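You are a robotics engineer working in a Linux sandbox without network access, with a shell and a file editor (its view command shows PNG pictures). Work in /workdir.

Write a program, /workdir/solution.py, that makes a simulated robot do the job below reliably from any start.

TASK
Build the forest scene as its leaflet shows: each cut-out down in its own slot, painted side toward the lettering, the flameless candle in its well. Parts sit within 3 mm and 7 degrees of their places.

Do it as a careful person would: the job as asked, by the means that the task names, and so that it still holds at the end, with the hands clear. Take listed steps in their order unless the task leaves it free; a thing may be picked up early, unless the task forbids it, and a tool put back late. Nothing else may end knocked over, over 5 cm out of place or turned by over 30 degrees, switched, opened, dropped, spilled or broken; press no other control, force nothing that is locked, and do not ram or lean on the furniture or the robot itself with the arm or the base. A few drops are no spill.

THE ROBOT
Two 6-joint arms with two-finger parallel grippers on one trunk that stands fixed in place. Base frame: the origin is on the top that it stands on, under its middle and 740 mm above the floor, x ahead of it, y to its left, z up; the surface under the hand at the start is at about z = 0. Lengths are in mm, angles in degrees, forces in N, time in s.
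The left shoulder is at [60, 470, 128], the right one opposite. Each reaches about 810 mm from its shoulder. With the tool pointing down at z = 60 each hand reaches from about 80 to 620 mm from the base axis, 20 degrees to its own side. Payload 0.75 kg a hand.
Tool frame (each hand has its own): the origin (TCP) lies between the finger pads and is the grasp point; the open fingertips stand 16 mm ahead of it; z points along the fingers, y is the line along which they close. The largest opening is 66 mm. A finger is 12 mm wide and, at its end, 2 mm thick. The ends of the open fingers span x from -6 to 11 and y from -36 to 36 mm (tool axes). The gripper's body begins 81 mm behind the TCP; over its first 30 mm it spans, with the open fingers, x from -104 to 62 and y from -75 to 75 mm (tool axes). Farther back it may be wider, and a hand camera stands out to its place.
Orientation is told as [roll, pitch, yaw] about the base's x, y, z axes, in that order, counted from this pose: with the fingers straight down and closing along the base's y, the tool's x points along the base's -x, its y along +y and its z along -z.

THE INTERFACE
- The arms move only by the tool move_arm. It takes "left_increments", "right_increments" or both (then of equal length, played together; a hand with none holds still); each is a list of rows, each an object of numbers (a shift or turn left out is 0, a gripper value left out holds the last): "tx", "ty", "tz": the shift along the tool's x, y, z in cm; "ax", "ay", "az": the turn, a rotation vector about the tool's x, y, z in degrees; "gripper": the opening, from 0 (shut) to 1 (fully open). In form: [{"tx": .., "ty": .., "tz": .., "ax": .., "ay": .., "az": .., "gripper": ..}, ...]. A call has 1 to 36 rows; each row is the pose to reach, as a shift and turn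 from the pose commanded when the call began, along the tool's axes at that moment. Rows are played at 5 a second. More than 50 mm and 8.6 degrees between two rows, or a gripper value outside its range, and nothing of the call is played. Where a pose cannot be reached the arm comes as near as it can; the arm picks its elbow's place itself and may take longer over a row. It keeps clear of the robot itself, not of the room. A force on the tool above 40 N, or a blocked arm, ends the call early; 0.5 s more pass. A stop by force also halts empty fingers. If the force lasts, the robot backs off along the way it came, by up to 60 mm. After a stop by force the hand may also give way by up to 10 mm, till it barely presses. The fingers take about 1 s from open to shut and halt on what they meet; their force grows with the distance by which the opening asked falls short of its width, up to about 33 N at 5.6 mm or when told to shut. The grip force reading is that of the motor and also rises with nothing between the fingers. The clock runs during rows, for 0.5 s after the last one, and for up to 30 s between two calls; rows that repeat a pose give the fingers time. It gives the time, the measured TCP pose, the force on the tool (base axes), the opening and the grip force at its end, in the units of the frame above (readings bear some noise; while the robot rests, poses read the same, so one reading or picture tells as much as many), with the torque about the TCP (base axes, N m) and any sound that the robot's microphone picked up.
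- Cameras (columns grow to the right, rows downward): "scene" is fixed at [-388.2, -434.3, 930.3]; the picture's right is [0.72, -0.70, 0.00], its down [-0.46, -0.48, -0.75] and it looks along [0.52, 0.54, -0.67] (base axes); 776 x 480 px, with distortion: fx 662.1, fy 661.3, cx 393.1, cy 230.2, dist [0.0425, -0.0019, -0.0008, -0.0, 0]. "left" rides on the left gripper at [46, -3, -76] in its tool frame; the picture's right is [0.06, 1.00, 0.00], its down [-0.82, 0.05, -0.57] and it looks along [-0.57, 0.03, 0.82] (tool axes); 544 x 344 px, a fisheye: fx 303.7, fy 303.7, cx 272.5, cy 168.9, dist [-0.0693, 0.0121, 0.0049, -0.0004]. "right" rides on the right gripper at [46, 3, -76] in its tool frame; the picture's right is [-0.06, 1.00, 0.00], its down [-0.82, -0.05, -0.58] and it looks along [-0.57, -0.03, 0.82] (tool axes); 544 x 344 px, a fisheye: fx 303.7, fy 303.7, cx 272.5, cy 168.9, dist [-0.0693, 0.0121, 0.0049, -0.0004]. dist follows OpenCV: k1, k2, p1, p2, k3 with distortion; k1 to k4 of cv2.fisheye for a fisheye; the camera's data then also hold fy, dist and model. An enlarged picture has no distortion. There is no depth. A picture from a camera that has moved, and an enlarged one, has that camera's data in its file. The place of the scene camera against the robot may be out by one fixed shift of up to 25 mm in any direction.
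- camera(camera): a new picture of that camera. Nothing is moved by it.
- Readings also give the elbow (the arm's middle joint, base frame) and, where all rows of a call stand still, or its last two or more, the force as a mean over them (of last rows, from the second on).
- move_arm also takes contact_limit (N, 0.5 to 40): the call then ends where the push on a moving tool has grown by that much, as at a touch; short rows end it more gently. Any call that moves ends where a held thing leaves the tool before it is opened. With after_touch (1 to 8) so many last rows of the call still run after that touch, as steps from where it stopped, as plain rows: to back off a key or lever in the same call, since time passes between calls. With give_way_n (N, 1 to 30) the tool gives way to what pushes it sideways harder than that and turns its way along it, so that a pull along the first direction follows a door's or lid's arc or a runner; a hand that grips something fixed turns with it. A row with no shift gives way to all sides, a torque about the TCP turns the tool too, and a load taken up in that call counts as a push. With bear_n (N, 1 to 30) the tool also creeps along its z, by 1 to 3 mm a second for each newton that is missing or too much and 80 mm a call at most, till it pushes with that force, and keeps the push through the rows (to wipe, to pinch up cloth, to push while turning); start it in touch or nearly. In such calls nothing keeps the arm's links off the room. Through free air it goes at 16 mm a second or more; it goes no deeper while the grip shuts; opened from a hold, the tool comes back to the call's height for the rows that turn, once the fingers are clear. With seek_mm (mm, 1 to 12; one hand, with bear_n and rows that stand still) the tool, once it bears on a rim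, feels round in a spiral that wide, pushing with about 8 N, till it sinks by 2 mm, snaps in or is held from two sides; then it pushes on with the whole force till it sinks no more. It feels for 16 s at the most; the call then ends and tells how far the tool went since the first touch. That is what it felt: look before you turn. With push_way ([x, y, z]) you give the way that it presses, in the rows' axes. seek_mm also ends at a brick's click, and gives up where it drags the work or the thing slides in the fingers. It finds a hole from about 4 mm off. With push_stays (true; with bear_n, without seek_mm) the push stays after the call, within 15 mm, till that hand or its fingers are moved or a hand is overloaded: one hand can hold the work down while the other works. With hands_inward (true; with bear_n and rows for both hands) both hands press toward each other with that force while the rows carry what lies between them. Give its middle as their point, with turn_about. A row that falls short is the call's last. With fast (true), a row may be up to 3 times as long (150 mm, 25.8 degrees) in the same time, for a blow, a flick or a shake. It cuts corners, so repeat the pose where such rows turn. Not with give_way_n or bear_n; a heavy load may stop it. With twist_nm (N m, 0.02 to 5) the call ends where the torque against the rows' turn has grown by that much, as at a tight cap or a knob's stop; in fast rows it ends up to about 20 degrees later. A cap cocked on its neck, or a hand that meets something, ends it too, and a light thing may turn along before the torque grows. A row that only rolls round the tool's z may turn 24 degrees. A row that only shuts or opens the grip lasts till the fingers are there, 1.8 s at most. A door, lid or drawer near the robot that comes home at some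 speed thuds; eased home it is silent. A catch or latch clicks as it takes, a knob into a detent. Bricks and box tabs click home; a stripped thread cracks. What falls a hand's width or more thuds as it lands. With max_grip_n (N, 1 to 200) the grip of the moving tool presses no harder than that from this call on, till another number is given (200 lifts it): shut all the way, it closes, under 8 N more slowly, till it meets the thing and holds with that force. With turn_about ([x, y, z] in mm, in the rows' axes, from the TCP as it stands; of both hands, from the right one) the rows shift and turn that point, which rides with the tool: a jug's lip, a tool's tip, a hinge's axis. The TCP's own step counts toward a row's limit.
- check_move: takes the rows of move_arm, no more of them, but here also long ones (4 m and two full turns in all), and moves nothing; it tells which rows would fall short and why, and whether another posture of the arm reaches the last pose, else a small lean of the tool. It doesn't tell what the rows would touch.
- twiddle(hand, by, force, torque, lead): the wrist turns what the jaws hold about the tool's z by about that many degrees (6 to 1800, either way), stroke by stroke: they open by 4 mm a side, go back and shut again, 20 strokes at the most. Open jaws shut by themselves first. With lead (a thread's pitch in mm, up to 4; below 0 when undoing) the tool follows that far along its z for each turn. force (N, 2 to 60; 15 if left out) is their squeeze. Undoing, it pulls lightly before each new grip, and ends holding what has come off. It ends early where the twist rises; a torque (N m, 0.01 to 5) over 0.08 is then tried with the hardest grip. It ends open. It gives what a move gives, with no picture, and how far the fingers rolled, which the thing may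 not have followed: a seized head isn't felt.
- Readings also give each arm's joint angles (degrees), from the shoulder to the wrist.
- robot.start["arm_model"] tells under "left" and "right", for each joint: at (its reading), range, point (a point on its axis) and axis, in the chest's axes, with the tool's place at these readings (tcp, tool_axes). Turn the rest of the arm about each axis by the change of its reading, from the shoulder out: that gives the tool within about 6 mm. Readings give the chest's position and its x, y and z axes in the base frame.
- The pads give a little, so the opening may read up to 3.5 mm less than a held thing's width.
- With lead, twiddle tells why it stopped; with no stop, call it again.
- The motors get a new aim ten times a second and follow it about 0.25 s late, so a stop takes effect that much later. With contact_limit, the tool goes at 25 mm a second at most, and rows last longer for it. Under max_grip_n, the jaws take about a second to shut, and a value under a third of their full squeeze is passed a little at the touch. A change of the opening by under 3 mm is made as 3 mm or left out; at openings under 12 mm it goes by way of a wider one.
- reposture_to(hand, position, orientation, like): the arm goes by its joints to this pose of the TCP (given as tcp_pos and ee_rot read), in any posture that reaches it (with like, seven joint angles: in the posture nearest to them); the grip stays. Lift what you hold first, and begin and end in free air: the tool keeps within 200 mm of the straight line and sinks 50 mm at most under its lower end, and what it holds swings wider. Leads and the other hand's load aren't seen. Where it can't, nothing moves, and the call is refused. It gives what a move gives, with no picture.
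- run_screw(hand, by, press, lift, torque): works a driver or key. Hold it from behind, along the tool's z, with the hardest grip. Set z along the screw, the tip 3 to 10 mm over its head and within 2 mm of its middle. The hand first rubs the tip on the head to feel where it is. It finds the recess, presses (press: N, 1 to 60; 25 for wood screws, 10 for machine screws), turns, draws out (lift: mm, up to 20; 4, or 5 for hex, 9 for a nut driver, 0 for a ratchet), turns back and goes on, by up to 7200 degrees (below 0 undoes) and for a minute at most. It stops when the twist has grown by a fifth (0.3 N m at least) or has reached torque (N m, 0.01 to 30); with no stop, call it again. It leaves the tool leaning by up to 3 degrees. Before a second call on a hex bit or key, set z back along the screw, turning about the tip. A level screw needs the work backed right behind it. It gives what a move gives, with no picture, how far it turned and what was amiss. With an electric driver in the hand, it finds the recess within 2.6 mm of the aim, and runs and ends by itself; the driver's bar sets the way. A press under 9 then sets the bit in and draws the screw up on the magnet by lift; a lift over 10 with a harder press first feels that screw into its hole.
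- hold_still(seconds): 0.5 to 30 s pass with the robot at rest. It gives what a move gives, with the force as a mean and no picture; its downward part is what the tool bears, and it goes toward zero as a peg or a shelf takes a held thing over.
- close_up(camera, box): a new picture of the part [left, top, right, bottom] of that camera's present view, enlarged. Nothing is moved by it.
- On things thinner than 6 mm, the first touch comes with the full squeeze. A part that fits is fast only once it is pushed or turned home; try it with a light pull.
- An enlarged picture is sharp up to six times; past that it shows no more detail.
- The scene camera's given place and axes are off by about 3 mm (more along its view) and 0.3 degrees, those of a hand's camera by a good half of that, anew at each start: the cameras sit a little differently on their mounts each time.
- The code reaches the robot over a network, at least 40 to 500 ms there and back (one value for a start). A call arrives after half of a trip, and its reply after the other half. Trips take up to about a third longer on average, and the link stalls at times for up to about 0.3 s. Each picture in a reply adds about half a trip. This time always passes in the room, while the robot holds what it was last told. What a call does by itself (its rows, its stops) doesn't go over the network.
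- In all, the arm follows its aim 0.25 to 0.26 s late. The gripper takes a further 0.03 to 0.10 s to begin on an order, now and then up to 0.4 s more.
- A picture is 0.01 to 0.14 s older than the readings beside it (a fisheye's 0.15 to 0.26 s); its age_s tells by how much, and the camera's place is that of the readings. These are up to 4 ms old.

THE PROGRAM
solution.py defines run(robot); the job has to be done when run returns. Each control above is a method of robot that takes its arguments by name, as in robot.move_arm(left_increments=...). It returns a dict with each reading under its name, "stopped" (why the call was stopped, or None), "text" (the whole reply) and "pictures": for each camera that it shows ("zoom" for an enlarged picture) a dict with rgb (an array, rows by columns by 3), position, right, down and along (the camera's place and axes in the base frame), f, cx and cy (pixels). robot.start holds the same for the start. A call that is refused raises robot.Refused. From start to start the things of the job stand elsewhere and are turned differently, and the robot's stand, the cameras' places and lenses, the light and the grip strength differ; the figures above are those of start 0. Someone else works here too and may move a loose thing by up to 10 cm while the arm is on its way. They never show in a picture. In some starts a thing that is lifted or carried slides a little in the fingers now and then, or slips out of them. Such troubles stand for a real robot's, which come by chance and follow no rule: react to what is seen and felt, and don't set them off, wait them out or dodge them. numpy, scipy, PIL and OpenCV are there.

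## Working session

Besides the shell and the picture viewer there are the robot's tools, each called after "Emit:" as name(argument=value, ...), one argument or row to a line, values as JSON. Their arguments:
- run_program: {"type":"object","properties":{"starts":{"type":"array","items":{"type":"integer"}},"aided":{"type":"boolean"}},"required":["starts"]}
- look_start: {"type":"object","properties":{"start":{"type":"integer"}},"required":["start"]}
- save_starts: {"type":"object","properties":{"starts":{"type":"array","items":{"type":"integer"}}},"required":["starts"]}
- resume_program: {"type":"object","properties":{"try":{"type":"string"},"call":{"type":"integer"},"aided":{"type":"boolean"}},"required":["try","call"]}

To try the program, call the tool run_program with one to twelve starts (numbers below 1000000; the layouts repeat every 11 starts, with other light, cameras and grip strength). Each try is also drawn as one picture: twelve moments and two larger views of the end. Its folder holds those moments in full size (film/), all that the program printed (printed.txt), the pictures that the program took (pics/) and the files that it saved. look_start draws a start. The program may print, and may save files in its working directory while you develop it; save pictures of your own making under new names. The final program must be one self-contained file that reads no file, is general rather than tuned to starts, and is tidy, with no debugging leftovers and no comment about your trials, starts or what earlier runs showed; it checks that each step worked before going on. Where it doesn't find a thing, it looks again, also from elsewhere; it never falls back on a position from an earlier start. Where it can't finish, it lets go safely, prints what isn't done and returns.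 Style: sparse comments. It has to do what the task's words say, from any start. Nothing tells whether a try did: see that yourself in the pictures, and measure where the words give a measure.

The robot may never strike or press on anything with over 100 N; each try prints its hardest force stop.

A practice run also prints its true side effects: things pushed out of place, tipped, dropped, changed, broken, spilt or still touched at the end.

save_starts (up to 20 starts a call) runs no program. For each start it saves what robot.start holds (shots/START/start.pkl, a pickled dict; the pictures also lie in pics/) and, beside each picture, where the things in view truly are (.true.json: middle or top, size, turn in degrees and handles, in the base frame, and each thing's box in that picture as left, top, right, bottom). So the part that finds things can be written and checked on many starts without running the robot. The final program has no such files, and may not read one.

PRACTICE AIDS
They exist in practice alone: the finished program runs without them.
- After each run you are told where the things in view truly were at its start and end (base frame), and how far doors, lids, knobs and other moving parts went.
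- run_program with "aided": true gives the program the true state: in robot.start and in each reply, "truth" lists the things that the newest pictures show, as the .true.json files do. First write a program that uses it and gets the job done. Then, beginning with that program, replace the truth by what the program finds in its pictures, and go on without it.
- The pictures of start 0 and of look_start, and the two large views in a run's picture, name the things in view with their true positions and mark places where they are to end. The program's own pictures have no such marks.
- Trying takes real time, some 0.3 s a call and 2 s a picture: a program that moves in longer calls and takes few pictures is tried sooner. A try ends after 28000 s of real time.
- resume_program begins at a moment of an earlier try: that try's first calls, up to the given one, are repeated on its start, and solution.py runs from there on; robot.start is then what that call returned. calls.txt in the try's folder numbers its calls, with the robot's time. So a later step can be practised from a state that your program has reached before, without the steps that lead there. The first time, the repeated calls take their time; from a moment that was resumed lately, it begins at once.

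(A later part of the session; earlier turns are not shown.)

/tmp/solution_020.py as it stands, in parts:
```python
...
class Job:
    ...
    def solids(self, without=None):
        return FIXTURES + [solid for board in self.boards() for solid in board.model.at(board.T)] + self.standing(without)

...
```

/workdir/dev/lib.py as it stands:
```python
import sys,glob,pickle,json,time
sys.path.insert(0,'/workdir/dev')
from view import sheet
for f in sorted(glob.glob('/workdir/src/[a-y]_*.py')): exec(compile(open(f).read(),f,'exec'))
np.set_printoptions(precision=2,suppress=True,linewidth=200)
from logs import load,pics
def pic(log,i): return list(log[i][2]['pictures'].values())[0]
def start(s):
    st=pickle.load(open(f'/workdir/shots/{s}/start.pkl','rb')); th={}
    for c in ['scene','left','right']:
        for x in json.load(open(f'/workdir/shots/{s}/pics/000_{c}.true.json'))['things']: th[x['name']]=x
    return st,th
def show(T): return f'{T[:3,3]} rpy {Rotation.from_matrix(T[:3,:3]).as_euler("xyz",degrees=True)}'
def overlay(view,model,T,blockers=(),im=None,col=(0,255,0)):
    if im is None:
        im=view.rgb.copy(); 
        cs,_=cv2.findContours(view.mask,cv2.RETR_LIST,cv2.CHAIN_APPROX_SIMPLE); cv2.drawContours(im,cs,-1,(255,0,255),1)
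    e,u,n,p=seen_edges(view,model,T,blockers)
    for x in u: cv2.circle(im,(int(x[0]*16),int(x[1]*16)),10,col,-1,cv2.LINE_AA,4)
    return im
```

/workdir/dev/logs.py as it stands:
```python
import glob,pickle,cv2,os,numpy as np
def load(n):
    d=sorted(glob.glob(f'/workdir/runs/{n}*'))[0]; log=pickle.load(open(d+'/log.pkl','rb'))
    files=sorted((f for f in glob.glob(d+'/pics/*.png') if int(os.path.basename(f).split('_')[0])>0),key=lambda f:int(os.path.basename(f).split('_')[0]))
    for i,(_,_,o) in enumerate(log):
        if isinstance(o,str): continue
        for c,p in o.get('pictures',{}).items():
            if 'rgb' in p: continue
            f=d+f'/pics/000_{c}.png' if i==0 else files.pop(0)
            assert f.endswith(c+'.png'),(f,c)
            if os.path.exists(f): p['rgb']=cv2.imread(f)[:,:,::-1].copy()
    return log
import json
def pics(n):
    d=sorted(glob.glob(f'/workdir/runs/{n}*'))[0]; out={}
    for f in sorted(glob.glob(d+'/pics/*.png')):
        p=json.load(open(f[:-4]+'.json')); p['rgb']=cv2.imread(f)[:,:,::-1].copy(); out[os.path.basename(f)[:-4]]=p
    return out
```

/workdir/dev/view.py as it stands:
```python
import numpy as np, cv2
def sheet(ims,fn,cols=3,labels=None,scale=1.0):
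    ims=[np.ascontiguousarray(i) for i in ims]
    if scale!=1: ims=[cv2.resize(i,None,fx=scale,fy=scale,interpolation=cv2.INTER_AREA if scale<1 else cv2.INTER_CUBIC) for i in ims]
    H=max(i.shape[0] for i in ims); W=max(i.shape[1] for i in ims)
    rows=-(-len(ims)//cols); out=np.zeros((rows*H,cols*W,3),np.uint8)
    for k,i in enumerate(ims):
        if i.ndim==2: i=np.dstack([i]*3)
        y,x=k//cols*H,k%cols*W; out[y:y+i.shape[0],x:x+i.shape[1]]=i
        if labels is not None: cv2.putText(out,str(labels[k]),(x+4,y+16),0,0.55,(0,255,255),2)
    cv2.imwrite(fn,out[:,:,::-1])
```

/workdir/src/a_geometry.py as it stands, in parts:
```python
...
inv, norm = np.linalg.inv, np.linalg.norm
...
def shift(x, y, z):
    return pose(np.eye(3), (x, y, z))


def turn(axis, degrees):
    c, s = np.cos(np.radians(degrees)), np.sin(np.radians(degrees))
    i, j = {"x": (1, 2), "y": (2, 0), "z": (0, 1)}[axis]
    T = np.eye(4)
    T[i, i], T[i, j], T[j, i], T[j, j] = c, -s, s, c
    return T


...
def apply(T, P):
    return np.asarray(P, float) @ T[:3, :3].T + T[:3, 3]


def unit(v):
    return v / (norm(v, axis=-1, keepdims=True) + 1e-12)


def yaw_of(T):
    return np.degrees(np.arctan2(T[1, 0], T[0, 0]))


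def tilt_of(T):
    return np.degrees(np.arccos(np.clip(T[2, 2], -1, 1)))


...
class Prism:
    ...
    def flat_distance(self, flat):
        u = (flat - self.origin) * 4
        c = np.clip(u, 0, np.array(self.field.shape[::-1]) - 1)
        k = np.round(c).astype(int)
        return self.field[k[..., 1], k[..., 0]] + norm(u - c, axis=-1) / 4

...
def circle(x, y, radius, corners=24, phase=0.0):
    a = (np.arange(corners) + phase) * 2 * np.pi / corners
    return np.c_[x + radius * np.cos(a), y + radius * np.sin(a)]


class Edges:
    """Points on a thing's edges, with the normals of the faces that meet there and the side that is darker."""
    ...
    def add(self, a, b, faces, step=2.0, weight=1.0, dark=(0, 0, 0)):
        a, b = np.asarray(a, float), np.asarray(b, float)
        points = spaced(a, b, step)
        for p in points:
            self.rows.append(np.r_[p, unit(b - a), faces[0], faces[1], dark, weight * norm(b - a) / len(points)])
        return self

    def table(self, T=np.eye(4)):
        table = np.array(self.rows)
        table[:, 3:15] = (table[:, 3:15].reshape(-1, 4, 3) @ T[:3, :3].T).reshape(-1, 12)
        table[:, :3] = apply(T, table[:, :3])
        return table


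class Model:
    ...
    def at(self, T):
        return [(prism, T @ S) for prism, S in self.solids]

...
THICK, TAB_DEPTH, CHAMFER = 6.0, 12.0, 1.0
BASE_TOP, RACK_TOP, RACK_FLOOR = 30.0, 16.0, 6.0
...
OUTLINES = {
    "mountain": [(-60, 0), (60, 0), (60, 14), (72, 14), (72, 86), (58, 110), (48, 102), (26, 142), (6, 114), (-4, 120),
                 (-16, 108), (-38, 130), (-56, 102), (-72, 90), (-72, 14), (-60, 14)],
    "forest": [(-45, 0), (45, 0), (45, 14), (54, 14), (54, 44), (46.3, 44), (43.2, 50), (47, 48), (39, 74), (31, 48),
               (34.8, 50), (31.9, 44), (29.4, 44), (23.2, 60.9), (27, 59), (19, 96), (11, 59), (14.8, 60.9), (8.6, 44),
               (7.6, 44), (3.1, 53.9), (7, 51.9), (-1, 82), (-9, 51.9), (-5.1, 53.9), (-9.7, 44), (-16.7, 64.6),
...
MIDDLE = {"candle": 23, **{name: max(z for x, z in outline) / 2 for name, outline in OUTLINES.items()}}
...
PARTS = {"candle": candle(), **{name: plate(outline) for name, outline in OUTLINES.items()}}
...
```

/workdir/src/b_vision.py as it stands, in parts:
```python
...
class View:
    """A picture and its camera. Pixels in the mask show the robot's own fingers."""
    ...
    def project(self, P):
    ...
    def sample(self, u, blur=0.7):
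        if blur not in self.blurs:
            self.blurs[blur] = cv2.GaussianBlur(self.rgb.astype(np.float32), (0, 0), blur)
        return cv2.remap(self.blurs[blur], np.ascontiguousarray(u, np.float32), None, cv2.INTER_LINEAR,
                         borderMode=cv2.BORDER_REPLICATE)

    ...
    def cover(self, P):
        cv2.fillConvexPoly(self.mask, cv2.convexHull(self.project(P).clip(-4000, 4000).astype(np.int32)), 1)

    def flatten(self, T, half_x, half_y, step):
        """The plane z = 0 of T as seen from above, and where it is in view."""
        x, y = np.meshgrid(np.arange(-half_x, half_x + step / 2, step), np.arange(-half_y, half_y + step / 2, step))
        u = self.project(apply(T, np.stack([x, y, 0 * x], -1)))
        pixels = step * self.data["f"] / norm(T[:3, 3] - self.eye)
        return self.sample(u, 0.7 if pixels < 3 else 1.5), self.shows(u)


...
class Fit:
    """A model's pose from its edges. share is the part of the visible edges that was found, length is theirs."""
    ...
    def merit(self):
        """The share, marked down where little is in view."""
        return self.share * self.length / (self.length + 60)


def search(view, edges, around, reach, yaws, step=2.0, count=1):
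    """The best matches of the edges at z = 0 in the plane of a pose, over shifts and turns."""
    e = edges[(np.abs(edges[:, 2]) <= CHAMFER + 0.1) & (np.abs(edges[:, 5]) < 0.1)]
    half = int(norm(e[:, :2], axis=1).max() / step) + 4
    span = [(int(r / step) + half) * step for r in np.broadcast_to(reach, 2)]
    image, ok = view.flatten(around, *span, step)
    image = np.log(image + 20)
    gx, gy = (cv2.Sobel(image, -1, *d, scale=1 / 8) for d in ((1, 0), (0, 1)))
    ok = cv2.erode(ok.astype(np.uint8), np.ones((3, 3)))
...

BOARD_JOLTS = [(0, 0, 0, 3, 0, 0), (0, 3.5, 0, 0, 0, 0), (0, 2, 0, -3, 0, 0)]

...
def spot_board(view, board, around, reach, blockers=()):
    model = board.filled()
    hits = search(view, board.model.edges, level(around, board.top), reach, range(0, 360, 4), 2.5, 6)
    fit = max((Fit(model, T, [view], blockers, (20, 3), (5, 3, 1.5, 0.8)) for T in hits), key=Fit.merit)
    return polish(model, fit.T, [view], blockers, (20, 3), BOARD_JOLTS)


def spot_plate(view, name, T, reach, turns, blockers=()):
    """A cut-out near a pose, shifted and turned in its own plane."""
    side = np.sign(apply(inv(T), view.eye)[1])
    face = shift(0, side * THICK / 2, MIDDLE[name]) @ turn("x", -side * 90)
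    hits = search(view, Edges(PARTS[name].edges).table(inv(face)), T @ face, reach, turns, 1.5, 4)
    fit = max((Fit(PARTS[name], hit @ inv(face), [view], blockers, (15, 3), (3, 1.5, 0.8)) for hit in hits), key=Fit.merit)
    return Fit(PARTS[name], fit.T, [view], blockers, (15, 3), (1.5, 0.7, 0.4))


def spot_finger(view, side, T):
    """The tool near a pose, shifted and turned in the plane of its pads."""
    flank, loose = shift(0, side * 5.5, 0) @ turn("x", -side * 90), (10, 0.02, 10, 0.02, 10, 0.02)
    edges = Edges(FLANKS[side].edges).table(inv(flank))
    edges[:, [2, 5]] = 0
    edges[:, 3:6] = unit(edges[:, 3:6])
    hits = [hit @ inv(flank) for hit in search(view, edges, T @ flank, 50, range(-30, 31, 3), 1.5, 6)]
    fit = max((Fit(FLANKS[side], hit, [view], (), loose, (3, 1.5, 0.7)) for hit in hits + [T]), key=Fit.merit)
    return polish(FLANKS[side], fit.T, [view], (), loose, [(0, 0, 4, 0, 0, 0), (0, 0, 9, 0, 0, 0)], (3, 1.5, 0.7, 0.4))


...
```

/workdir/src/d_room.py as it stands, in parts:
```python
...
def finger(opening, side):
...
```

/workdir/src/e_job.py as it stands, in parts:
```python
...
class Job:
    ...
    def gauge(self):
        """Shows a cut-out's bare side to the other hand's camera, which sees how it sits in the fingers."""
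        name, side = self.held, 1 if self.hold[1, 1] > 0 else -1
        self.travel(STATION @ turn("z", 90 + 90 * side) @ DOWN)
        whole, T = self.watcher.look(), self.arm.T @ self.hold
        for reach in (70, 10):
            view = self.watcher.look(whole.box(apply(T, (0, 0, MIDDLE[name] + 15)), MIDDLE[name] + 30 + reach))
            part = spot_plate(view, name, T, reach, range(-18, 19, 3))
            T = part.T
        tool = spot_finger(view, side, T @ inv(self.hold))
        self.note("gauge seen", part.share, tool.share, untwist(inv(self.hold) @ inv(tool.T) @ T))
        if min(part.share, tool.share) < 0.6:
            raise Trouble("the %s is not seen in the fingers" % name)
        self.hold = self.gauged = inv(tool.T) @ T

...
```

View /tmp/a.png

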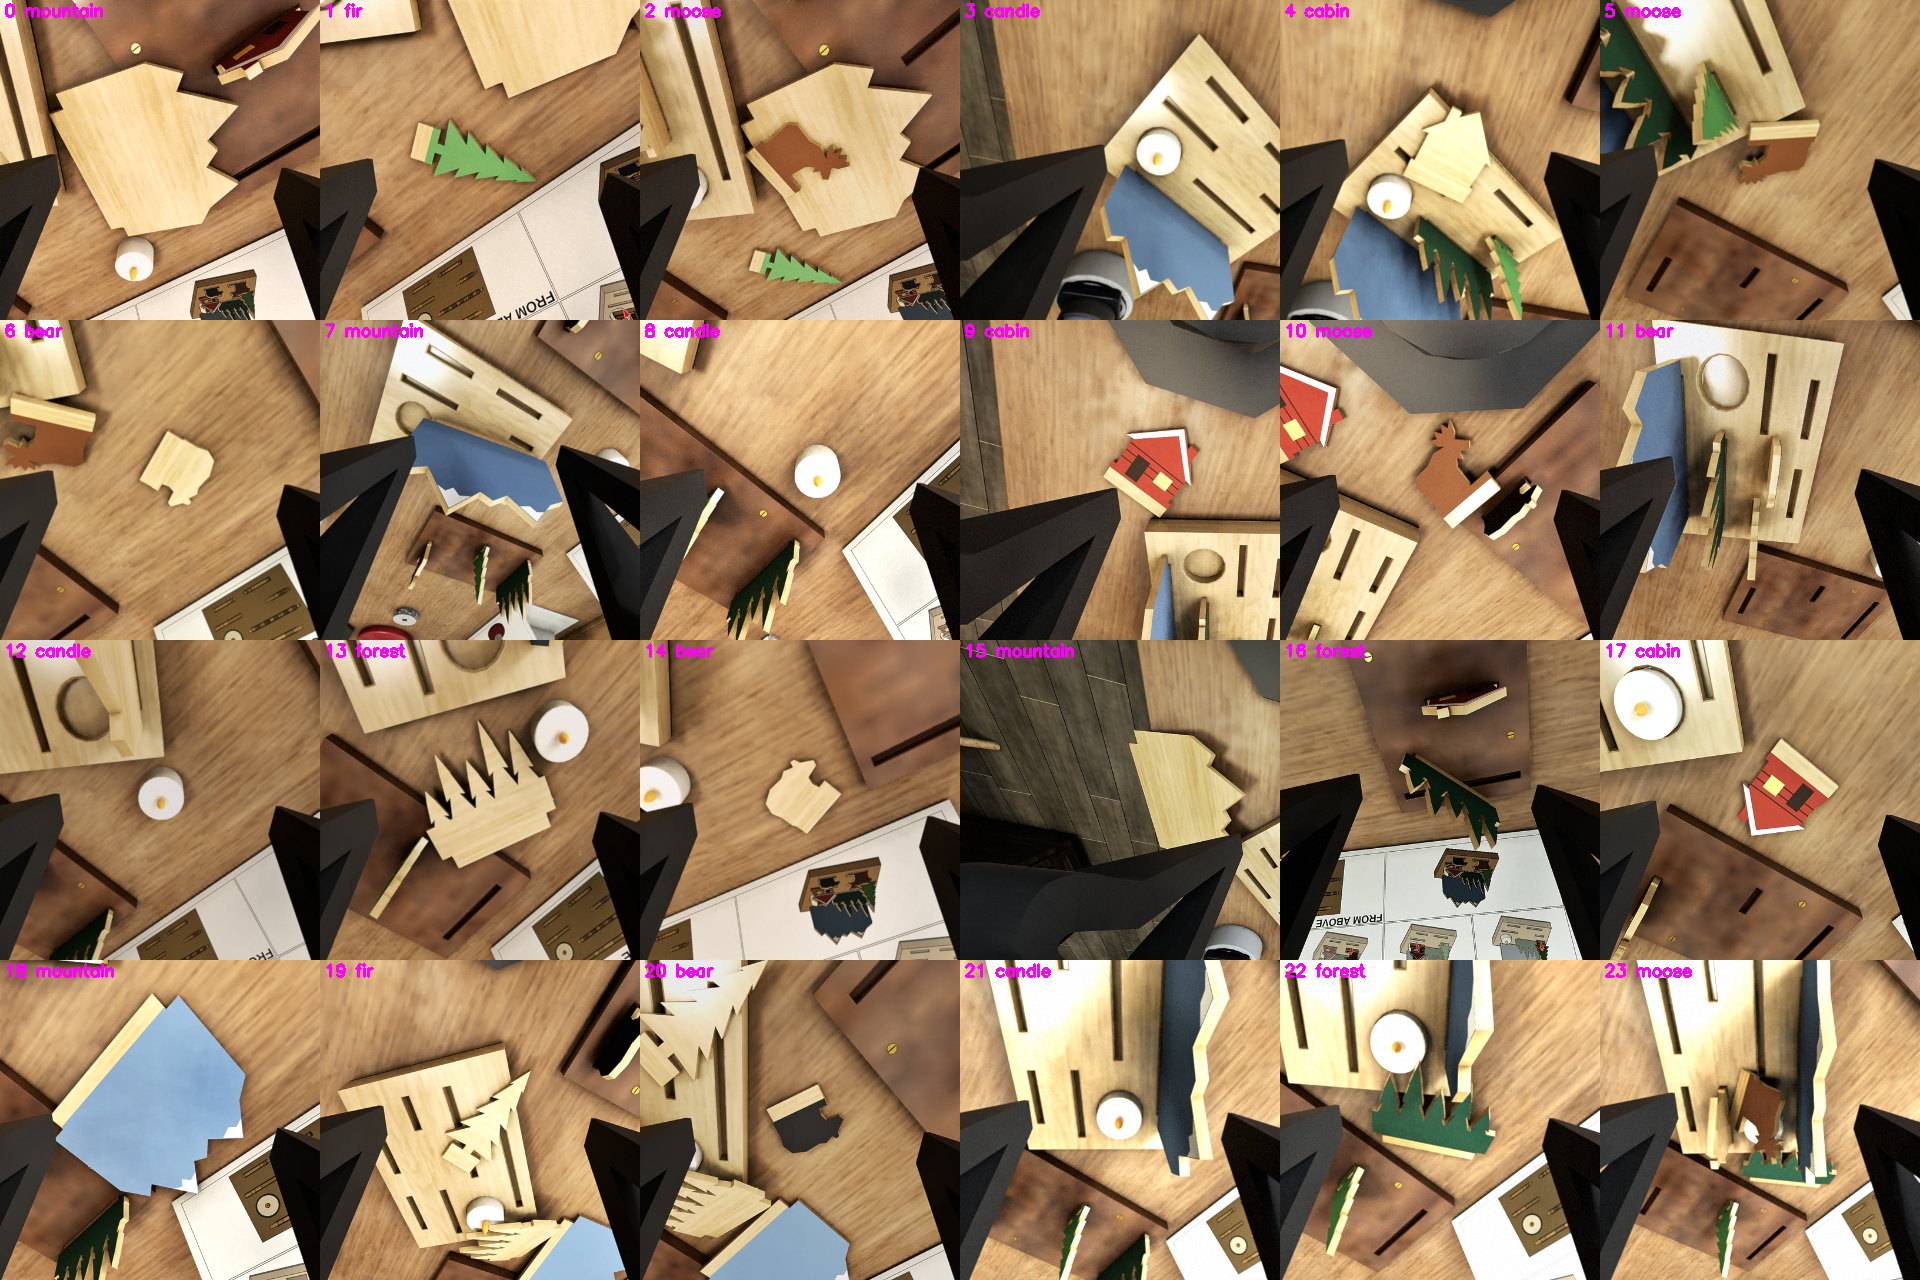

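```bash
cd /workdir && cp -r src dev/src_v023 && python3 - <<'E'
s=open('src/b_vision.py').read()
a=s.index("def search("); b=s.index("BOARD_JOLTS =")
s=s[:a]+'''def edge_field(view, around, span, step):
    """The way that edges run in the plane of a pose, and the way in which it gets brighter across them."""
    image, ok = view.flatten(around, *span, step)
    image = np.log(image + 20)
    gx, gy = (cv2.Sobel(image, -1, *d, scale=1 / 8) for d in ((1, 0), (0, 1)))
    ok = cv2.erode(ok.astype(np.uint8), np.ones((3, 3)))
    gain = ok / ((gx * gx + gy * gy).sum(2) + 0.06 ** 2)
    size = np.sqrt(3 * gain)
    field = np.dstack([(gx * gx - gy * gy).sum(2) * gain, 2 * (gx * gy).sum(2) * gain,
                       gx.mean(2) * size, gy.mean(2) * size]).astype(np.float32)
    return cv2.GaussianBlur(field, (0, 0), 0.8) - cv2.GaussianBlur(field, (0, 0), 4)


def search(view, edges, around, reach, poses, step=2.0, count=1):
    """The best matches of the edges at z = 0, put in these poses and shifted in the plane of another."""
    e = edges[(np.abs(edges[:, 2]) <= CHAMFER + 0.1) & (np.abs(edges[:, 5]) < 0.1)]
    eye, poses = apply(inv(around), view.eye), np.array(poses)
    P = np.stack([e[:, :3], e[:, :3] + e[:, 3:6]])[:, None] @ poses[:, :3, :3].transpose(0, 2, 1) + poses[:, None, :3, 3]
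    points, ahead = (eye + (P - eye) * eye[2] / (eye[2] - P[..., 2:]))[..., :2]
    half = int(np.abs(points).max() / step) + 4
    span = [(int(r / step) + half) * step for r in np.broadcast_to(reach, 2)]
    field, hits = edge_field(view, around, span, step), []
    for T, k, along in zip(poses, np.round(points / step).astype(int) + half, ahead - points):
        (x, y), weight = unit(along).T, e[:, 15:] * norm(along, axis=1)[:, None]
        pattern = np.zeros((2 * half + 1, 2 * half + 1, 4), np.float32)
        np.add.at(pattern, (k[:, 1], k[:, 0]), np.c_[y * y - x * x, -2 * x * y, -e[:, 12:15] @ T[:2, :3].T] * weight)
        score = cv2.matchTemplate(field, pattern, cv2.TM_CCORR) / np.sqrt(weight.sum())
        for _ in range(min(count, 6)):
            _, value, _, (i, j) = cv2.minMaxLoc(score)
            hits.append((value, shift((i + half) * step - span[0], (j + half) * step - span[1], 0) @ T))
            cv2.circle(score, (i, j), int(20 / step), -1, -1)
    best = []
    for _, T in sorted(hits, key=lambda hit: -hit[0]):
        if all(norm((T - B)[:3, 3]) > 15 or norm((T - B)[:3, :3]) > 0.3 for B in best):
            best.append(T)
        if len(best) == count:
            break
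    return [around @ T for T in best]


def turns(*span):
    return [turn("z", angle) for angle in range(*span)]


'''+s[b:]
s=s.replace("reach, range(0, 360, 4), 2.5, 6)","reach, turns(0, 360, 4), 2.5, 6)")
s=s.replace("def spot_plate(view, name, T, reach, turns, blockers=()):","def spot_plate(view, name, T, reach):")
s=s.replace("T @ face, reach, turns, 1.5, 4)","T @ face, reach, turns(-18, 19, 3), 1.5, 4)")
s=s.replace("hit @ inv(face), [view], blockers, (15, 3)","hit @ inv(face), [view], (), (15, 3)").replace("fit.T, [view], blockers, (15, 3), (1.5, 0.7, 0.4))","fit.T, [view], (), (15, 3), (1.5, 0.7, 0.4))")
s=s.replace("50, range(-30, 31, 3), 1.5, 6)","50, turns(-30, 31, 3), 1.5, 6)")
s=s.replace('''def spot_finger(''','''def resting(name, slopes):
    """Poses of a cut-out's upper face, lying at these slopes or standing, with its lowest corner at z = 0."""
    corners = np.c_[np.array(OUTLINES[name]) - (0, MIDDLE[name]), np.zeros(len(OUTLINES[name]))]
    poses = []
    for slope in slopes:
        ways = turns(0, 360, int(360 / max(1, round(16 * np.sin(np.radians(slope))))))
        poses += ([way @ turn("x", 90) for way in turns(0, 360, 8)] if slope == 90 else
                  [way @ turn("x", slope) @ spin @ side for way in ways for spin in turns(0, 360, 8)
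                   for side in (np.eye(4), turn("y", 180))])
    return [shift(0, 0, -apply(T, corners)[:, 2].min()) @ T for T in poses]


def spot_fallen(view, name, around, reach, blockers, slopes):
    """A cut-out anywhere near a place, and any way round."""
    face = shift(0, 0, MIDDLE[name]) @ turn("x", 90)
    outline = Edges(PARTS[name].edges[PARTS[name].edges[:, 1] > 2.5]).table(inv(face) @ shift(0, -THICK / 2, 0))
    hits = search(view, outline, shift(*around[:2, 3], RACK_TOP), reach, resting(name, slopes), MIDDLE[name] / 14, 30)
    fits = [Fit(PARTS[name], hit @ inv(face), [view], blockers, (30, 20), (5, 4, 3, 1.5, 0.8)) for hit in hits]
    return max((Fit(PARTS[name], fit.T, [view], blockers, (30, 20), (3, 1.5, 0.8, 0.5))
                for fit in sorted(fits, key=Fit.merit)[-6:]), key=Fit.merit)


def spot_finger(''')
open('src/b_vision.py','w').write(s)
s=open('src/e_job.py').read()
s=s.replace("spot_plate(view, name, T, reach, range(-18, 19, 3))","spot_plate(view, name, T, reach)")
open('src/e_job.py','w').write(s)
E
cat > dev/bench_fallen.py <<'E'
exec(open('/workdir/dev/lib.py').read())
cv2.setNumThreads(1)
def mk(d):
    v=View(d[0]); v.T=d[1]; v.tool=d[2]
    for side in (-1,1):
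        P=finger(65,side)
        v.cover(apply(v.tool,np.vstack([P[P[:,2]>-46],[(20,side*90,-50),(-60,side*90,-50),(-60,side*33,-50)]])))
    return v
def samples(pat='026_*'):
    for f in sorted(glob.glob(f'/workdir/runs/{pat}/samples.pkl')):
        S=pickle.load(open(f,'rb'))
        for i in range(0,len(S),3): yield S[i:i+3]
def blockers(s): return [x for T,h in s['boards'] for p,S in h.items() for x in PARTS[p].at(T@S)]
if __name__=='__main__':
  rng=np.random.default_rng(0)
  for n,S in enumerate(samples()):
    if S[0]['name']=='candle' or n%2!=int(sys.argv[1]): continue
    for s in S[:int(sys.argv[2])]:
        t=s['truth']; v=mk(s['whole']); t0=time.time()
        around=shift(*(np.array(t['centre'][:2])+rng.uniform(-60,60,2)),0)
        f=spot_fallen(v,s['name'],around,130,blockers(s),eval(sys.argv[3]))
        c=apply(f.T,(0,0,MIDDLE[s['name']]))
        print(n,s['name'],'merit %.2f share %.2f'%(f.merit(),f.share),c-t['centre'],'tilt %.0f'%tilt_of(f.T),t['tilt'],'yaw %.0f'%yaw_of(f.T),t['yaw'],'%.1fs'%(time.time()-t0),flush=True)
E
(timeout 500 python3 dev/bench_fallen.py 0 2 "(0,20,90)" > /tmp/o0 & timeout 500 python3 dev/bench_fallen.py 1 2 "(0,20,90)" > /tmp/o1; wait); sort -n /tmp/o0 /tmp/o1
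```

```text
0 mountain merit 0.86 share 0.93 [ 0.45 -3.56  0.35] tilt 81 81 yaw 163 164.0 2.6s
0 mountain merit 0.90 share 1.00 [ 0.56 -4.    1.  ] tilt 81 81 yaw 163 164.0 2.1s
1 fir merit 0.73 share 0.88 [117.7  -66.35  52.67] tilt 45 90 yaw -102 -59.0 2.1s
1 fir merit 0.79 share 0.91 [-79.85  65.71 -50.26] tilt 20 90 yaw 165 -59.0 2.1s
2 moose merit 0.75 share 0.90 [-1.3  -3.31 -2.79] tilt 82 81 yaw -5 -3.0 3.1s
2 moose merit 0.76 share 0.87 [-2.39 -3.84 -1.79] tilt 81 81 yaw -5 -3.0 3.1s
4 cabin merit 0.80 share 0.92 [9.84 1.06 0.69] tilt 90 90 yaw 166 165.0 2.7s
4 cabin merit 0.83 share 0.96 [9.3  3.85 1.44] tilt 90 90 yaw 167 165.0 2.5s
5 moose merit 0.69 share 0.81 [13.36  5.67 -2.64] tilt 116 116 yaw -148 -149.0 3.1s
5 moose merit 0.70 share 0.82 [12.18  5.77 -4.8 ] tilt 115 116 yaw -149 -149.0 3.1s
6 bear merit 0.80 share 0.96 [8.28 9.23 1.06] tilt 90 90 yaw 109 108.0 4.2s
6 bear merit 0.82 share 0.99 [ 8.79  9.47 -3.89] tilt 87 90 yaw 108 108.0 4.1s
7 mountain merit 0.67 share 0.85 [-61.5  -54.55 -55.51] tilt 10 0 yaw -178 -170.0 2.9s
7 mountain merit 0.71 share 0.84 [ 65.26 110.55 -60.35] tilt 12 0 yaw -179 -170.0 2.2s
9 cabin merit 0.76 share 0.94 [ 6.66 -0.17 -1.57] tilt 90 90 yaw 156 -25.0 2.5s
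9 cabin merit 0.78 share 0.96 [ 6.48  0.77 -3.47] tilt 91 90 yaw -24 -25.0 2.7s
10 moose merit 0.72 share 0.95 [ 6.29  0.87 -1.14] tilt 107 105 yaw 90 86.0 3.1s
10 moose merit 0.77 share 0.96 [ 6.48  1.83 -3.37] tilt 106 105 yaw 86 86.0 3.2s
11 bear merit 0.62 share 0.87 [-44.63 -81.47 -21.77] tilt 89 0 yaw 106 106.0 3.8s
11 bear merit 0.67 share 0.88 [-17.55  53.   -13.44] tilt 5 0 yaw 106 106.0 3.8s
13 forest merit 0.86 share 0.91 [-1.23 -2.6   0.67] tilt 96 95 yaw -119 -119.0 2.9s
13 forest merit 0.90 share 0.96 [-1.94 -0.76  0.74] tilt 97 95 yaw -119 -119.0 3.1s
14 bear merit 0.76 share 0.91 [ 2.05 -2.85 -5.16] tilt 92 90 yaw -66 -65.0 3.9s
14 bear merit 0.76 share 0.91 [ 2.49 -2.41 -3.74] tilt 92 90 yaw -65 -65.0 4.2s
15 mountain merit 0.53 share 0.59 [120.42 174.28  20.57] tilt 92 69 yaw -91 98.0 2.1s
15 mountain merit 0.82 share 0.92 [12.05 -0.39 -5.31] tilt 72 69 yaw 99 98.0 2.5s
16 forest merit 0.77 share 0.86 [ 0.82 -2.32 25.17] tilt 4 0 yaw 48 -135.0 2.8s
16 forest merit 0.87 share 0.94 [ 8.04  7.92 -1.34] tilt 0 0 yaw -134 -135.0 2.9s
17 cabin merit 0.77 share 0.90 [12.08  6.3  -0.23] tilt 88 90 yaw -4 175.0 2.4s
17 cabin merit 0.77 share 0.93 [10.38  5.5   2.51] tilt 88 90 yaw 175 175.0 2.5s
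18 mountain merit 0.80 share 1.00 [ 4.79 -2.94  0.22] tilt 90 90 yaw -91 -91.0 2.4s
18 mountain merit 0.87 share 1.00 [ 4.95 -3.52 -0.33] tilt 90 90 yaw -91 -91.0 2.5s
19 fir merit 0.77 share 0.94 [112.3   39.61  21.63] tilt 12 90 yaw 0 170.0 2.0s
19 fir merit 0.83 share 0.95 [25.94 85.88 35.92] tilt 17 90 yaw 90 170.0 2.1s
20 bear merit 0.75 share 0.96 [ 8.15 -3.34 -7.26] tilt 88 90 yaw -108 -109.0 3.7s
20 bear merit 0.76 share 0.96 [ 8.25 -5.95 -7.86] tilt 87 90 yaw -109 -109.0 3.7s
22 forest merit 0.60 share 0.68 [113.39  48.2   20.43] tilt 11 62 yaw 14 29.0 3.0s
22 forest merit 0.64 share 0.72 [ 85.9  -76.08  41.3 ] tilt 15 62 yaw -31 29.0 2.5s
23 moose merit 0.63 share 0.80 [-37.03 -92.67   5.66] tilt 24 43 yaw -176 -72.0 3.4s
23 moose merit 0.73 share 0.88 [ 99.28 131.63 -12.5 ] tilt 11 43 yaw 179 -72.0 2.7s
```

```bash
cd /workdir && python3 - <<'E'
s=open('src/b_vision.py').read()
a=s.index("def spot_fallen("); b=s.index("def spot_finger(")
s=s[:a]+'''def facing(view, T):
    """How squarely a cut-out shows its bare side; below 0 it shows the painted one."""
    return unit(apply(inv(T), view.eye))[1]


def paint(view, name, T):
    """How much the colour of a cut-out's face differs from that of its tab, which is always bare."""
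    prism = PARTS[name].solids[0][0]
    P = prism.points(1.5)
    P = P[(P[:, 1] == np.sign(facing(view, T)) * THICK / 2) & (prism.flat_distance(P[:, [0, 2]]) < -2)]
    colour = np.log(view.sample(view.project(apply(T, P))[None])[0] + 15)
    return norm(np.median(colour[P[:, 2] > 20], 0) - np.median(colour[P[:, 2] < 11], 0))


def spot_fallen(view, name, around, reach, blockers, slopes):
    """A cut-out near a place, any way round, or None."""
    face, around = shift(0, 0, MIDDLE[name]) @ turn("x", 90), shift(*around[:2, 3], RACK_TOP)
    outline = Edges(PARTS[name].edges[PARTS[name].edges[:, 1] > 2.5]).table(inv(face) @ shift(0, -THICK / 2, 0))
    poses = [T for T in resting(name, slopes) if abs(facing(view, around @ T @ inv(face))) > 0.35]
    fits = [Fit(PARTS[name], hit @ inv(face), [view], blockers, (30, 20), (5, 4, 3, 1.5, 0.8))
            for hit in search(view, outline, around, reach, poses, MIDDLE[name] / 14, 30)]
    fits = [fit for fit in fits if abs(facing(view, fit.T)) > 0.3
            and (paint(view, name, fit.T) > 0.35) == (facing(view, fit.T) < 0)]
    return max((Fit(PARTS[name], fit.T, [view], blockers, (30, 20), (3, 1.5, 0.8, 0.5))
                for fit in sorted(fits, key=Fit.merit)[-6:]), key=Fit.merit, default=None)


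'''+s[b:]
open('src/b_vision.py','w').write(s)
s=open('dev/bench_fallen.py').read()
s=s.replace("        c=apply(","        if not f: print(n,s['name'],None); continue\n        c=apply(").replace("'%.1fs'","'face %.2f paint %.2f'%(facing(v,f.T),paint(v,s['name'],f.T)),'%.1fs'")
open('dev/bench_fallen.py','w').write(s)
E
(timeout 550 python3 dev/bench_fallen.py 0 3 "(0,20,40,65,90)" > /tmp/o0 & timeout 550 python3 dev/bench_fallen.py 1 3 "(0,20,40,65,90)" > /tmp/o1; wait); sort -s -n -k1,1 /tmp/o0 /tmp/o1
```

```text
0 mountain merit 0.86 share 0.93 [ 0.45 -3.56  0.35] tilt 81 81 yaw 163 164.0 face 0.80 paint 0.18 8.1s
0 mountain merit 0.90 share 1.00 [ 0.55 -4.01  1.02] tilt 81 81 yaw 163 164.0 face 0.95 paint 0.14 8.1s
0 mountain merit 0.88 share 0.95 [ 0.46 -2.34  0.68] tilt 81 81 yaw 163 164.0 face 0.74 paint 0.23 7.9s
1 fir merit 0.63 share 0.73 [ 117.72 -101.38   16.26] tilt 65 90 yaw 31 -59.0 face -0.23 paint 1.05 7.2s
1 fir merit 0.80 share 0.95 [ 1.97 -3.62 -3.34] tilt 81 90 yaw -60 -59.0 face -1.00 paint 0.66 6.8s
1 fir merit 0.52 share 0.58 [50.31  6.48  5.8 ] tilt 57 90 yaw 43 -59.0 face 0.48 paint 0.03 6.7s
2 moose merit 0.75 share 0.87 [-2.37 -3.85 -1.87] tilt 81 81 yaw -5 -3.0 face -0.83 paint 1.08 10.2s
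2 moose merit 0.75 share 0.90 [-1.27 -3.28 -3.08] tilt 82 81 yaw -5 -3.0 face -0.97 paint 1.09 9.4s
2 moose merit 0.81 share 0.94 [-3.17 -2.73 -1.75] tilt 81 81 yaw -4 -3.0 face -0.80 paint 1.21 9.9s
4 cabin merit 0.83 share 0.95 [9.3  3.85 1.41] tilt 90 90 yaw 167 165.0 face 0.87 paint 0.09 8.6s
4 cabin merit 0.80 share 0.92 [9.83 1.05 0.7 ] tilt 90 90 yaw 166 165.0 face 0.91 paint 0.07 9.5s
4 cabin merit 0.75 share 0.87 [ 7.89  5.17 -2.95] tilt 93 90 yaw 167 165.0 face 0.91 paint 0.20 8.7s
5 moose merit 0.70 share 0.82 [12.19  5.77 -4.81] tilt 115 116 yaw -149 -149.0 face -0.69 paint 1.27 9.8s
5 moose merit 0.70 share 0.81 [13.37  5.68 -2.64] tilt 116 116 yaw -148 -149.0 face -0.68 paint 1.38 9.9s
5 moose merit 0.76 share 0.89 [10.84  7.61 -2.42] tilt 116 116 yaw -149 -149.0 face -0.89 paint 1.38 9.7s
6 bear merit 0.82 share 0.99 [ 8.8   9.45 -3.91] tilt 87 90 yaw 108 108.0 face 0.96 paint 0.06 14.1s
6 bear merit 0.80 share 0.96 [8.23 9.21 1.17] tilt 90 90 yaw 109 108.0 face 0.95 paint 0.01 13.4s
6 bear merit 0.79 share 0.96 [ 6.33  9.77 -5.36] tilt 93 90 yaw 109 108.0 face 0.96 paint 0.05 13.5s
7 mountain merit 0.64 share 0.78 [ 82.45 -44.98 -28.5 ] tilt 147 0 yaw 26 -170.0 face -0.41 paint 0.38 8.6s
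7 mountain merit 0.45 share 0.49 [ -7.64  -7.91 -66.44] tilt 90 0 yaw -88 -170.0 face 0.77 paint 0.14 9.3s
7 mountain merit 0.58 share 0.65 [  0.83  11.51 -34.8 ] tilt 95 0 yaw 92 -170.0 face -0.66 paint 0.55 7.9s
9 cabin merit 0.78 share 0.96 [ 6.49  0.79 -3.42] tilt 91 90 yaw -24 -25.0 face -0.90 paint 1.09 9.6s
9 cabin merit 0.70 share 0.97 [ 6.39 -0.01 -1.03] tilt 90 90 yaw -24 -25.0 face -0.98 paint 1.19 9.0s
9 cabin merit 0.74 share 0.90 [ 6.01  3.12 -4.83] tilt 91 90 yaw -23 -25.0 face -0.84 paint 1.13 10.1s
10 moose merit 0.77 share 0.96 [ 6.48  1.84 -3.37] tilt 106 105 yaw 86 86.0 face -0.98 paint 1.18 10.3s
10 moose merit 0.72 share 0.95 [ 6.29  0.86 -1.14] tilt 107 105 yaw 90 86.0 face -0.98 paint 1.17 10.5s
10 moose merit 0.74 share 0.86 [ 4.24  2.71 -4.22] tilt 104 105 yaw 87 86.0 face -0.89 paint 1.32 10.3s
11 bear merit 0.54 share 0.71 [ 50.18 -78.24  -2.06] tilt 113 0 yaw -146 106.0 face -0.35 paint 1.44 14.7s
11 bear merit 0.61 share 0.71 [  8.43   3.69 -10.8 ] tilt 14 0 yaw 114 106.0 face 0.55 paint 0.32 12.9s
11 bear merit 0.60 share 0.74 [14.46  8.17  3.91] tilt 12 0 yaw 108 106.0 face -0.47 paint 1.96 13.1s
13 forest merit 0.90 share 0.96 [-1.94 -0.76  0.76] tilt 97 95 yaw -119 -119.0 face 0.93 paint 0.02 9.2s
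13 forest merit 0.86 share 0.91 [-1.2  -2.6   0.62] tilt 96 95 yaw -119 -119.0 face 0.86 paint 0.13 8.8s
13 forest merit 0.89 share 0.95 [-0.81  0.28  1.38] tilt 95 95 yaw -119 -119.0 face 0.97 paint 0.18 8.9s
14 bear merit 0.78 share 0.94 [ 2.22 -2.85 -4.3 ] tilt 110 90 yaw -73 -65.0 face 0.96 paint 0.07 14.0s
14 bear merit 0.75 share 0.89 [ 2.5  -2.38 -3.78] tilt 92 90 yaw -65 -65.0 face 0.92 paint 0.09 14.1s
14 bear merit 0.77 share 0.93 [-0.42 -2.74 -5.51] tilt 71 90 yaw -58 -65.0 face 0.94 paint 0.05 14.0s
15 mountain merit 0.82 share 0.91 [12.02 -0.41 -5.38] tilt 72 69 yaw 99 98.0 face 0.60 paint 0.04 9.3s
15 mountain merit 0.59 share 0.65 [132.23 -38.5   87.13] tilt 90 69 yaw 42 98.0 face 0.60 paint 0.07 7.4s
15 mountain merit 0.60 share 0.67 [115.05  39.6   86.69] tilt 31 69 yaw -130 98.0 face 0.45 paint 0.26 12.8s
16 forest merit 0.52 share 0.56 [11.04  4.61  9.55] tilt 28 0 yaw -125 -135.0 face -0.58 paint 0.99 9.2s
16 forest merit 0.53 share 0.56 [ 31.96   7.21 -17.64] tilt 72 0 yaw 37 -135.0 face 0.37 paint 0.17 9.3s
16 forest merit 0.40 share 0.44 [ 46.35   5.8  -40.19] tilt 93 0 yaw -155 -135.0 face -0.95 paint 0.47 9.2s
17 cabin merit 0.76 share 0.92 [12.3   5.75 -1.67] tilt 87 90 yaw 176 175.0 face -0.96 paint 1.15 9.7s
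17 cabin merit 0.77 share 0.92 [10.3   5.41  2.7 ] tilt 88 90 yaw 176 175.0 face -0.89 paint 1.25 8.9s
17 cabin merit 0.76 share 0.93 [11.25  4.96 -4.08] tilt 89 90 yaw 177 175.0 face -0.98 paint 1.59 8.5s
18 mountain merit 0.80 share 1.00 [ 4.79 -2.94  0.24] tilt 90 90 yaw -91 -91.0 face -0.99 paint 0.54 7.9s
18 mountain merit 0.87 share 1.00 [ 4.96 -3.52 -0.35] tilt 89 90 yaw -91 -91.0 face -0.96 paint 0.51 7.9s
18 mountain merit 0.85 share 1.00 [ 5.01 -3.57 -0.68] tilt 89 90 yaw -91 -91.0 face -0.90 paint 0.65 7.9s
19 fir merit 0.50 share 0.56 [ 74.58 -58.84  40.79] tilt 66 90 yaw 11 170.0 face 0.35 paint 0.78 6.4s
19 fir merit 0.52 share 0.57 [ 16.19  12.25 -15.32] tilt 76 90 yaw 168 170.0 face 0.94 paint 0.08 7.5s
19 fir merit 0.42 share 0.49 [-28.15  39.02  66.74] tilt 172 90 yaw 88 170.0 face 0.73 paint 0.13 7.6s
20 bear merit 0.76 share 0.96 [ 8.24 -5.96 -7.84] tilt 87 90 yaw -109 -109.0 face -0.97 paint 2.05 13.4s
20 bear merit 0.75 share 0.96 [ 8.22 -3.32 -7.47] tilt 87 90 yaw -108 -109.0 face -0.97 paint 2.10 14.1s
20 bear merit 0.70 share 0.89 [ 5.09 -5.04 -3.5 ] tilt 90 90 yaw -109 -109.0 face -0.94 paint 2.54 13.3s
22 forest merit 0.74 share 0.79 [-3.4  -3.27 -1.33] tilt 62 62 yaw 29 29.0 face -0.56 paint 1.73 8.8s
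22 forest merit 0.56 share 0.62 [-3.24 -8.45  9.96] tilt 98 62 yaw 22 29.0 face -0.98 paint 1.12 8.7s
22 forest merit 0.54 share 0.58 [-34.71 -82.31  69.2 ] tilt 56 62 yaw -44 29.0 face 0.76 paint 0.07 9.2s
23 moose merit 0.79 share 0.90 [-2.89 -0.62 -1.69] tilt 43 43 yaw -73 -72.0 face -0.65 paint 1.12 10.3s
23 moose merit 0.68 share 0.81 [-4.13 -1.14  1.77] tilt 41 43 yaw -73 -72.0 face -0.85 paint 1.81 9.7s
23 moose merit 0.54 share 0.77 [ 30.98 -18.16  17.59] tilt 116 43 yaw -64 -72.0 face -0.42 paint 0.99 9.0s
```

```bash
cd /workdir && cat > /tmp/f2.py <<'E'
__name__='x'
exec(open('/workdir/dev/bench_fallen.py').read())
SS=list(samples())
face=lambda name: shift(0,0,MIDDLE[name])@turn("x",90)
for n in (1,19):
  for s in SS[n]:
    name='fir'; t=s['truth']; v=mk(s['whole']); around=shift(t['centre'][0]+30,t['centre'][1]-40,RACK_TOP)
    outline = Edges(PARTS[name].edges[PARTS[name].edges[:, 1] > 2.5]).table(inv(face(name)) @ shift(0, -THICK / 2, 0))
    for step in (3.8,2.5,1.8):
        poses=[T for T in resting(name,(0,20,90)) if abs(facing(v,around@T@inv(face(name))))>0.35]
        hits=search(v,outline,around,130,poses,step,30)
        near=[(k,h) for k,h in enumerate(hits) if norm(h[:2,3]-t['centre'][:2])<25]
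        print(n,step,[k for k,h in near])
        for sp in ((5,4,3,1.5,0.8),(3,2,1.5,0.8)):
            print('    ',[round(Fit(PARTS[name],h@inv(face(name)),[v],blockers(s),(30,20),sp).merit(),2) for k,h in near][:12])
E
timeout 300 python3 /tmp/f2.py | sed 's/np.float64//g'
```

```text
1 3.8 [26, 28]
     [(0.86), (0.88)]
     [(0.86), (0.88)]
1 2.5 [2, 3, 4, 5, 8, 9, 10, 11, 17, 18]
     [(0.84), (0.88), (0.88), (0.82), (0.86), (0.89), (0.86), (0.88), (0.88), (0.82)]
     [(0.84), (0.88), (0.88), (0.83), (0.85), (0.88), (0.86), (0.88), (0.89), (0.83)]
1 1.8 [0, 1, 2, 3, 4, 5, 7, 8, 9, 10]
     [(0.85), (0.89), (0.84), (0.88), (0.83), (0.88), (0.85), (0.89), (0.89), (0.83)]
     [(0.85), (0.88), (0.83), (0.88), (0.79), (0.88), (0.86), (0.87), (0.88), (0.83)]
1 3.8 [2, 3, 8, 9, 14, 15, 16, 17, 24, 25]
     [(0.82), (0.89), (0.83), (0.89), (0.83), (0.88), (0.88), (0.85), (0.88), (0.83)]
     [(0.82), (0.89), (0.83), (0.88), (0.83), (0.88), (0.88), (0.86), (0.88), (0.83)]
1 2.5 [0, 1, 2, 3, 4, 5, 6, 7, 8, 9, 10, 11, 20, 21]
     [(0.83), (0.89), (0.83), (0.88), (0.88), (0.85), (0.82), (0.89), (0.88), (0.82), (0.88), (0.83)]
     [(0.83), (0.89), (0.83), (0.88), (0.88), (0.86), (0.85), (0.89), (0.88), (0.82), (0.88), (0.83)]
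1 1.8 [0, 1, 2, 3, 4, 5, 6, 7, 8, 9, 10, 11, 24, 25]
     [(0.89), (0.83), (0.88), (0.82), (0.88), (0.86), (0.82), (0.9), (0.83), (0.88), (0.82), (0.88)]
     [(0.89), (0.83), (0.88), (0.83), (0.88), (0.86), (0.83), (0.89), (0.82), (0.89), (0.79), (0.88)]
1 3.8 [2, 3, 6, 7]
     [(0.81), (0.88), (0.83), (0.88)]
     [(0.81), (0.82), (0.58), (0.6)]
1 2.5 [0, 1, 2, 3, 4, 5, 6, 7, 8, 9, 10, 11, 18, 19]
     [(0.8), (0.87), (0.83), (0.88), (0.89), (0.82), (0.83), (0.87), (0.88), (0.83), (0.8), (0.87)]
     [(0.83), (0.87), (0.83), (0.87), (0.87), (0.83), (0.56), (0.6), (0.88), (0.82), (0.82), (0.88)]
1 1.8 [0, 1, 2, 3, 4, 5, 6, 7, 8, 9, 10, 11, 20, 21]
     [(0.84), (0.88), (0.81), (0.87), (0.82), (0.89), (0.82), (0.89), (0.88), (0.82), (0.79), (0.87)]
     [(0.83), (0.87), (0.82), (0.87), (0.64), (0.6), (0.83), (0.89), (0.87), (0.82), (0.82), (0.88)]
19 3.8 []
     []
     []
19 2.5 [4, 5, 11, 12]
     [(0.75), (0.76), (0.8), (0.77)]
     [(0.77), (0.79), (0.8), (0.77)]
19 1.8 [2, 3, 4, 5, 8, 9, 22, 23, 28, 29]
     [(0.76), (0.75), (0.8), (0.75), (0.8), (0.77), (0.8), (0.77), (0.64), (0.6)]
     [(0.75), (0.8), (0.79), (0.73), (0.79), (0.78), (0.79), (0.77), (0.64), (0.65)]
19 3.8 [5, 6, 18, 19]
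     [(0.85), (0.83), (0.64), (0.57)]
     [(0.85), (0.84), (0.61), (0.5)]
19 2.5 [0, 1, 2, 3, 7, 8, 10, 11, 14, 15, 18, 19]
     [(0.84), (0.78), (0.85), (0.81), (0.83), (0.86), (0.83), (0.85), (0.48), (0.46), (0.66), (0.66)]
     [(0.84), (0.79), (0.85), (0.8), (0.83), (0.86), (0.82), (0.85), (0.46), (0.44), (0.66), (0.65)]
19 1.8 [0, 1, 2, 3, 4, 5, 6, 7, 8, 9, 10, 11, 13, 14, 20, 21, 22, 23]
     [(0.84), (0.78), (0.85), (0.83), (0.86), (0.83), (0.84), (0.83), (0.66), (0.67), (0.86), (0.81)]
     [(0.83), (0.78), (0.85), (0.8), (0.86), (0.82), (0.85), (0.83), (0.69), (0.67), (0.85), (0.82)]
19 3.8 []
     []
     []
19 2.5 [0, 1, 3, 4, 6, 7, 9, 10, 22, 23]
     [(0.74), (0.73), (0.73), (0.76), (0.63), (0.75), (0.77), (0.73), (0.75), (0.76)]
     [(0.75), (0.75), (0.74), (0.75), (0.75), (0.75), (0.77), (0.72), (0.75), (0.77)]
19 1.8 [0, 1, 2, 3, 8, 9, 10, 11, 14, 15, 17, 18]
     [(0.76), (0.74), (0.71), (0.75), (0.74), (0.77), (0.76), (0.7), (0.74), (0.76), (0.76), (0.76)]
     [(0.76), (0.75), (0.73), (0.75), (0.75), (0.76), (0.75), (0.73), (0.72), (0.76), (0.75), (0.77)]
```

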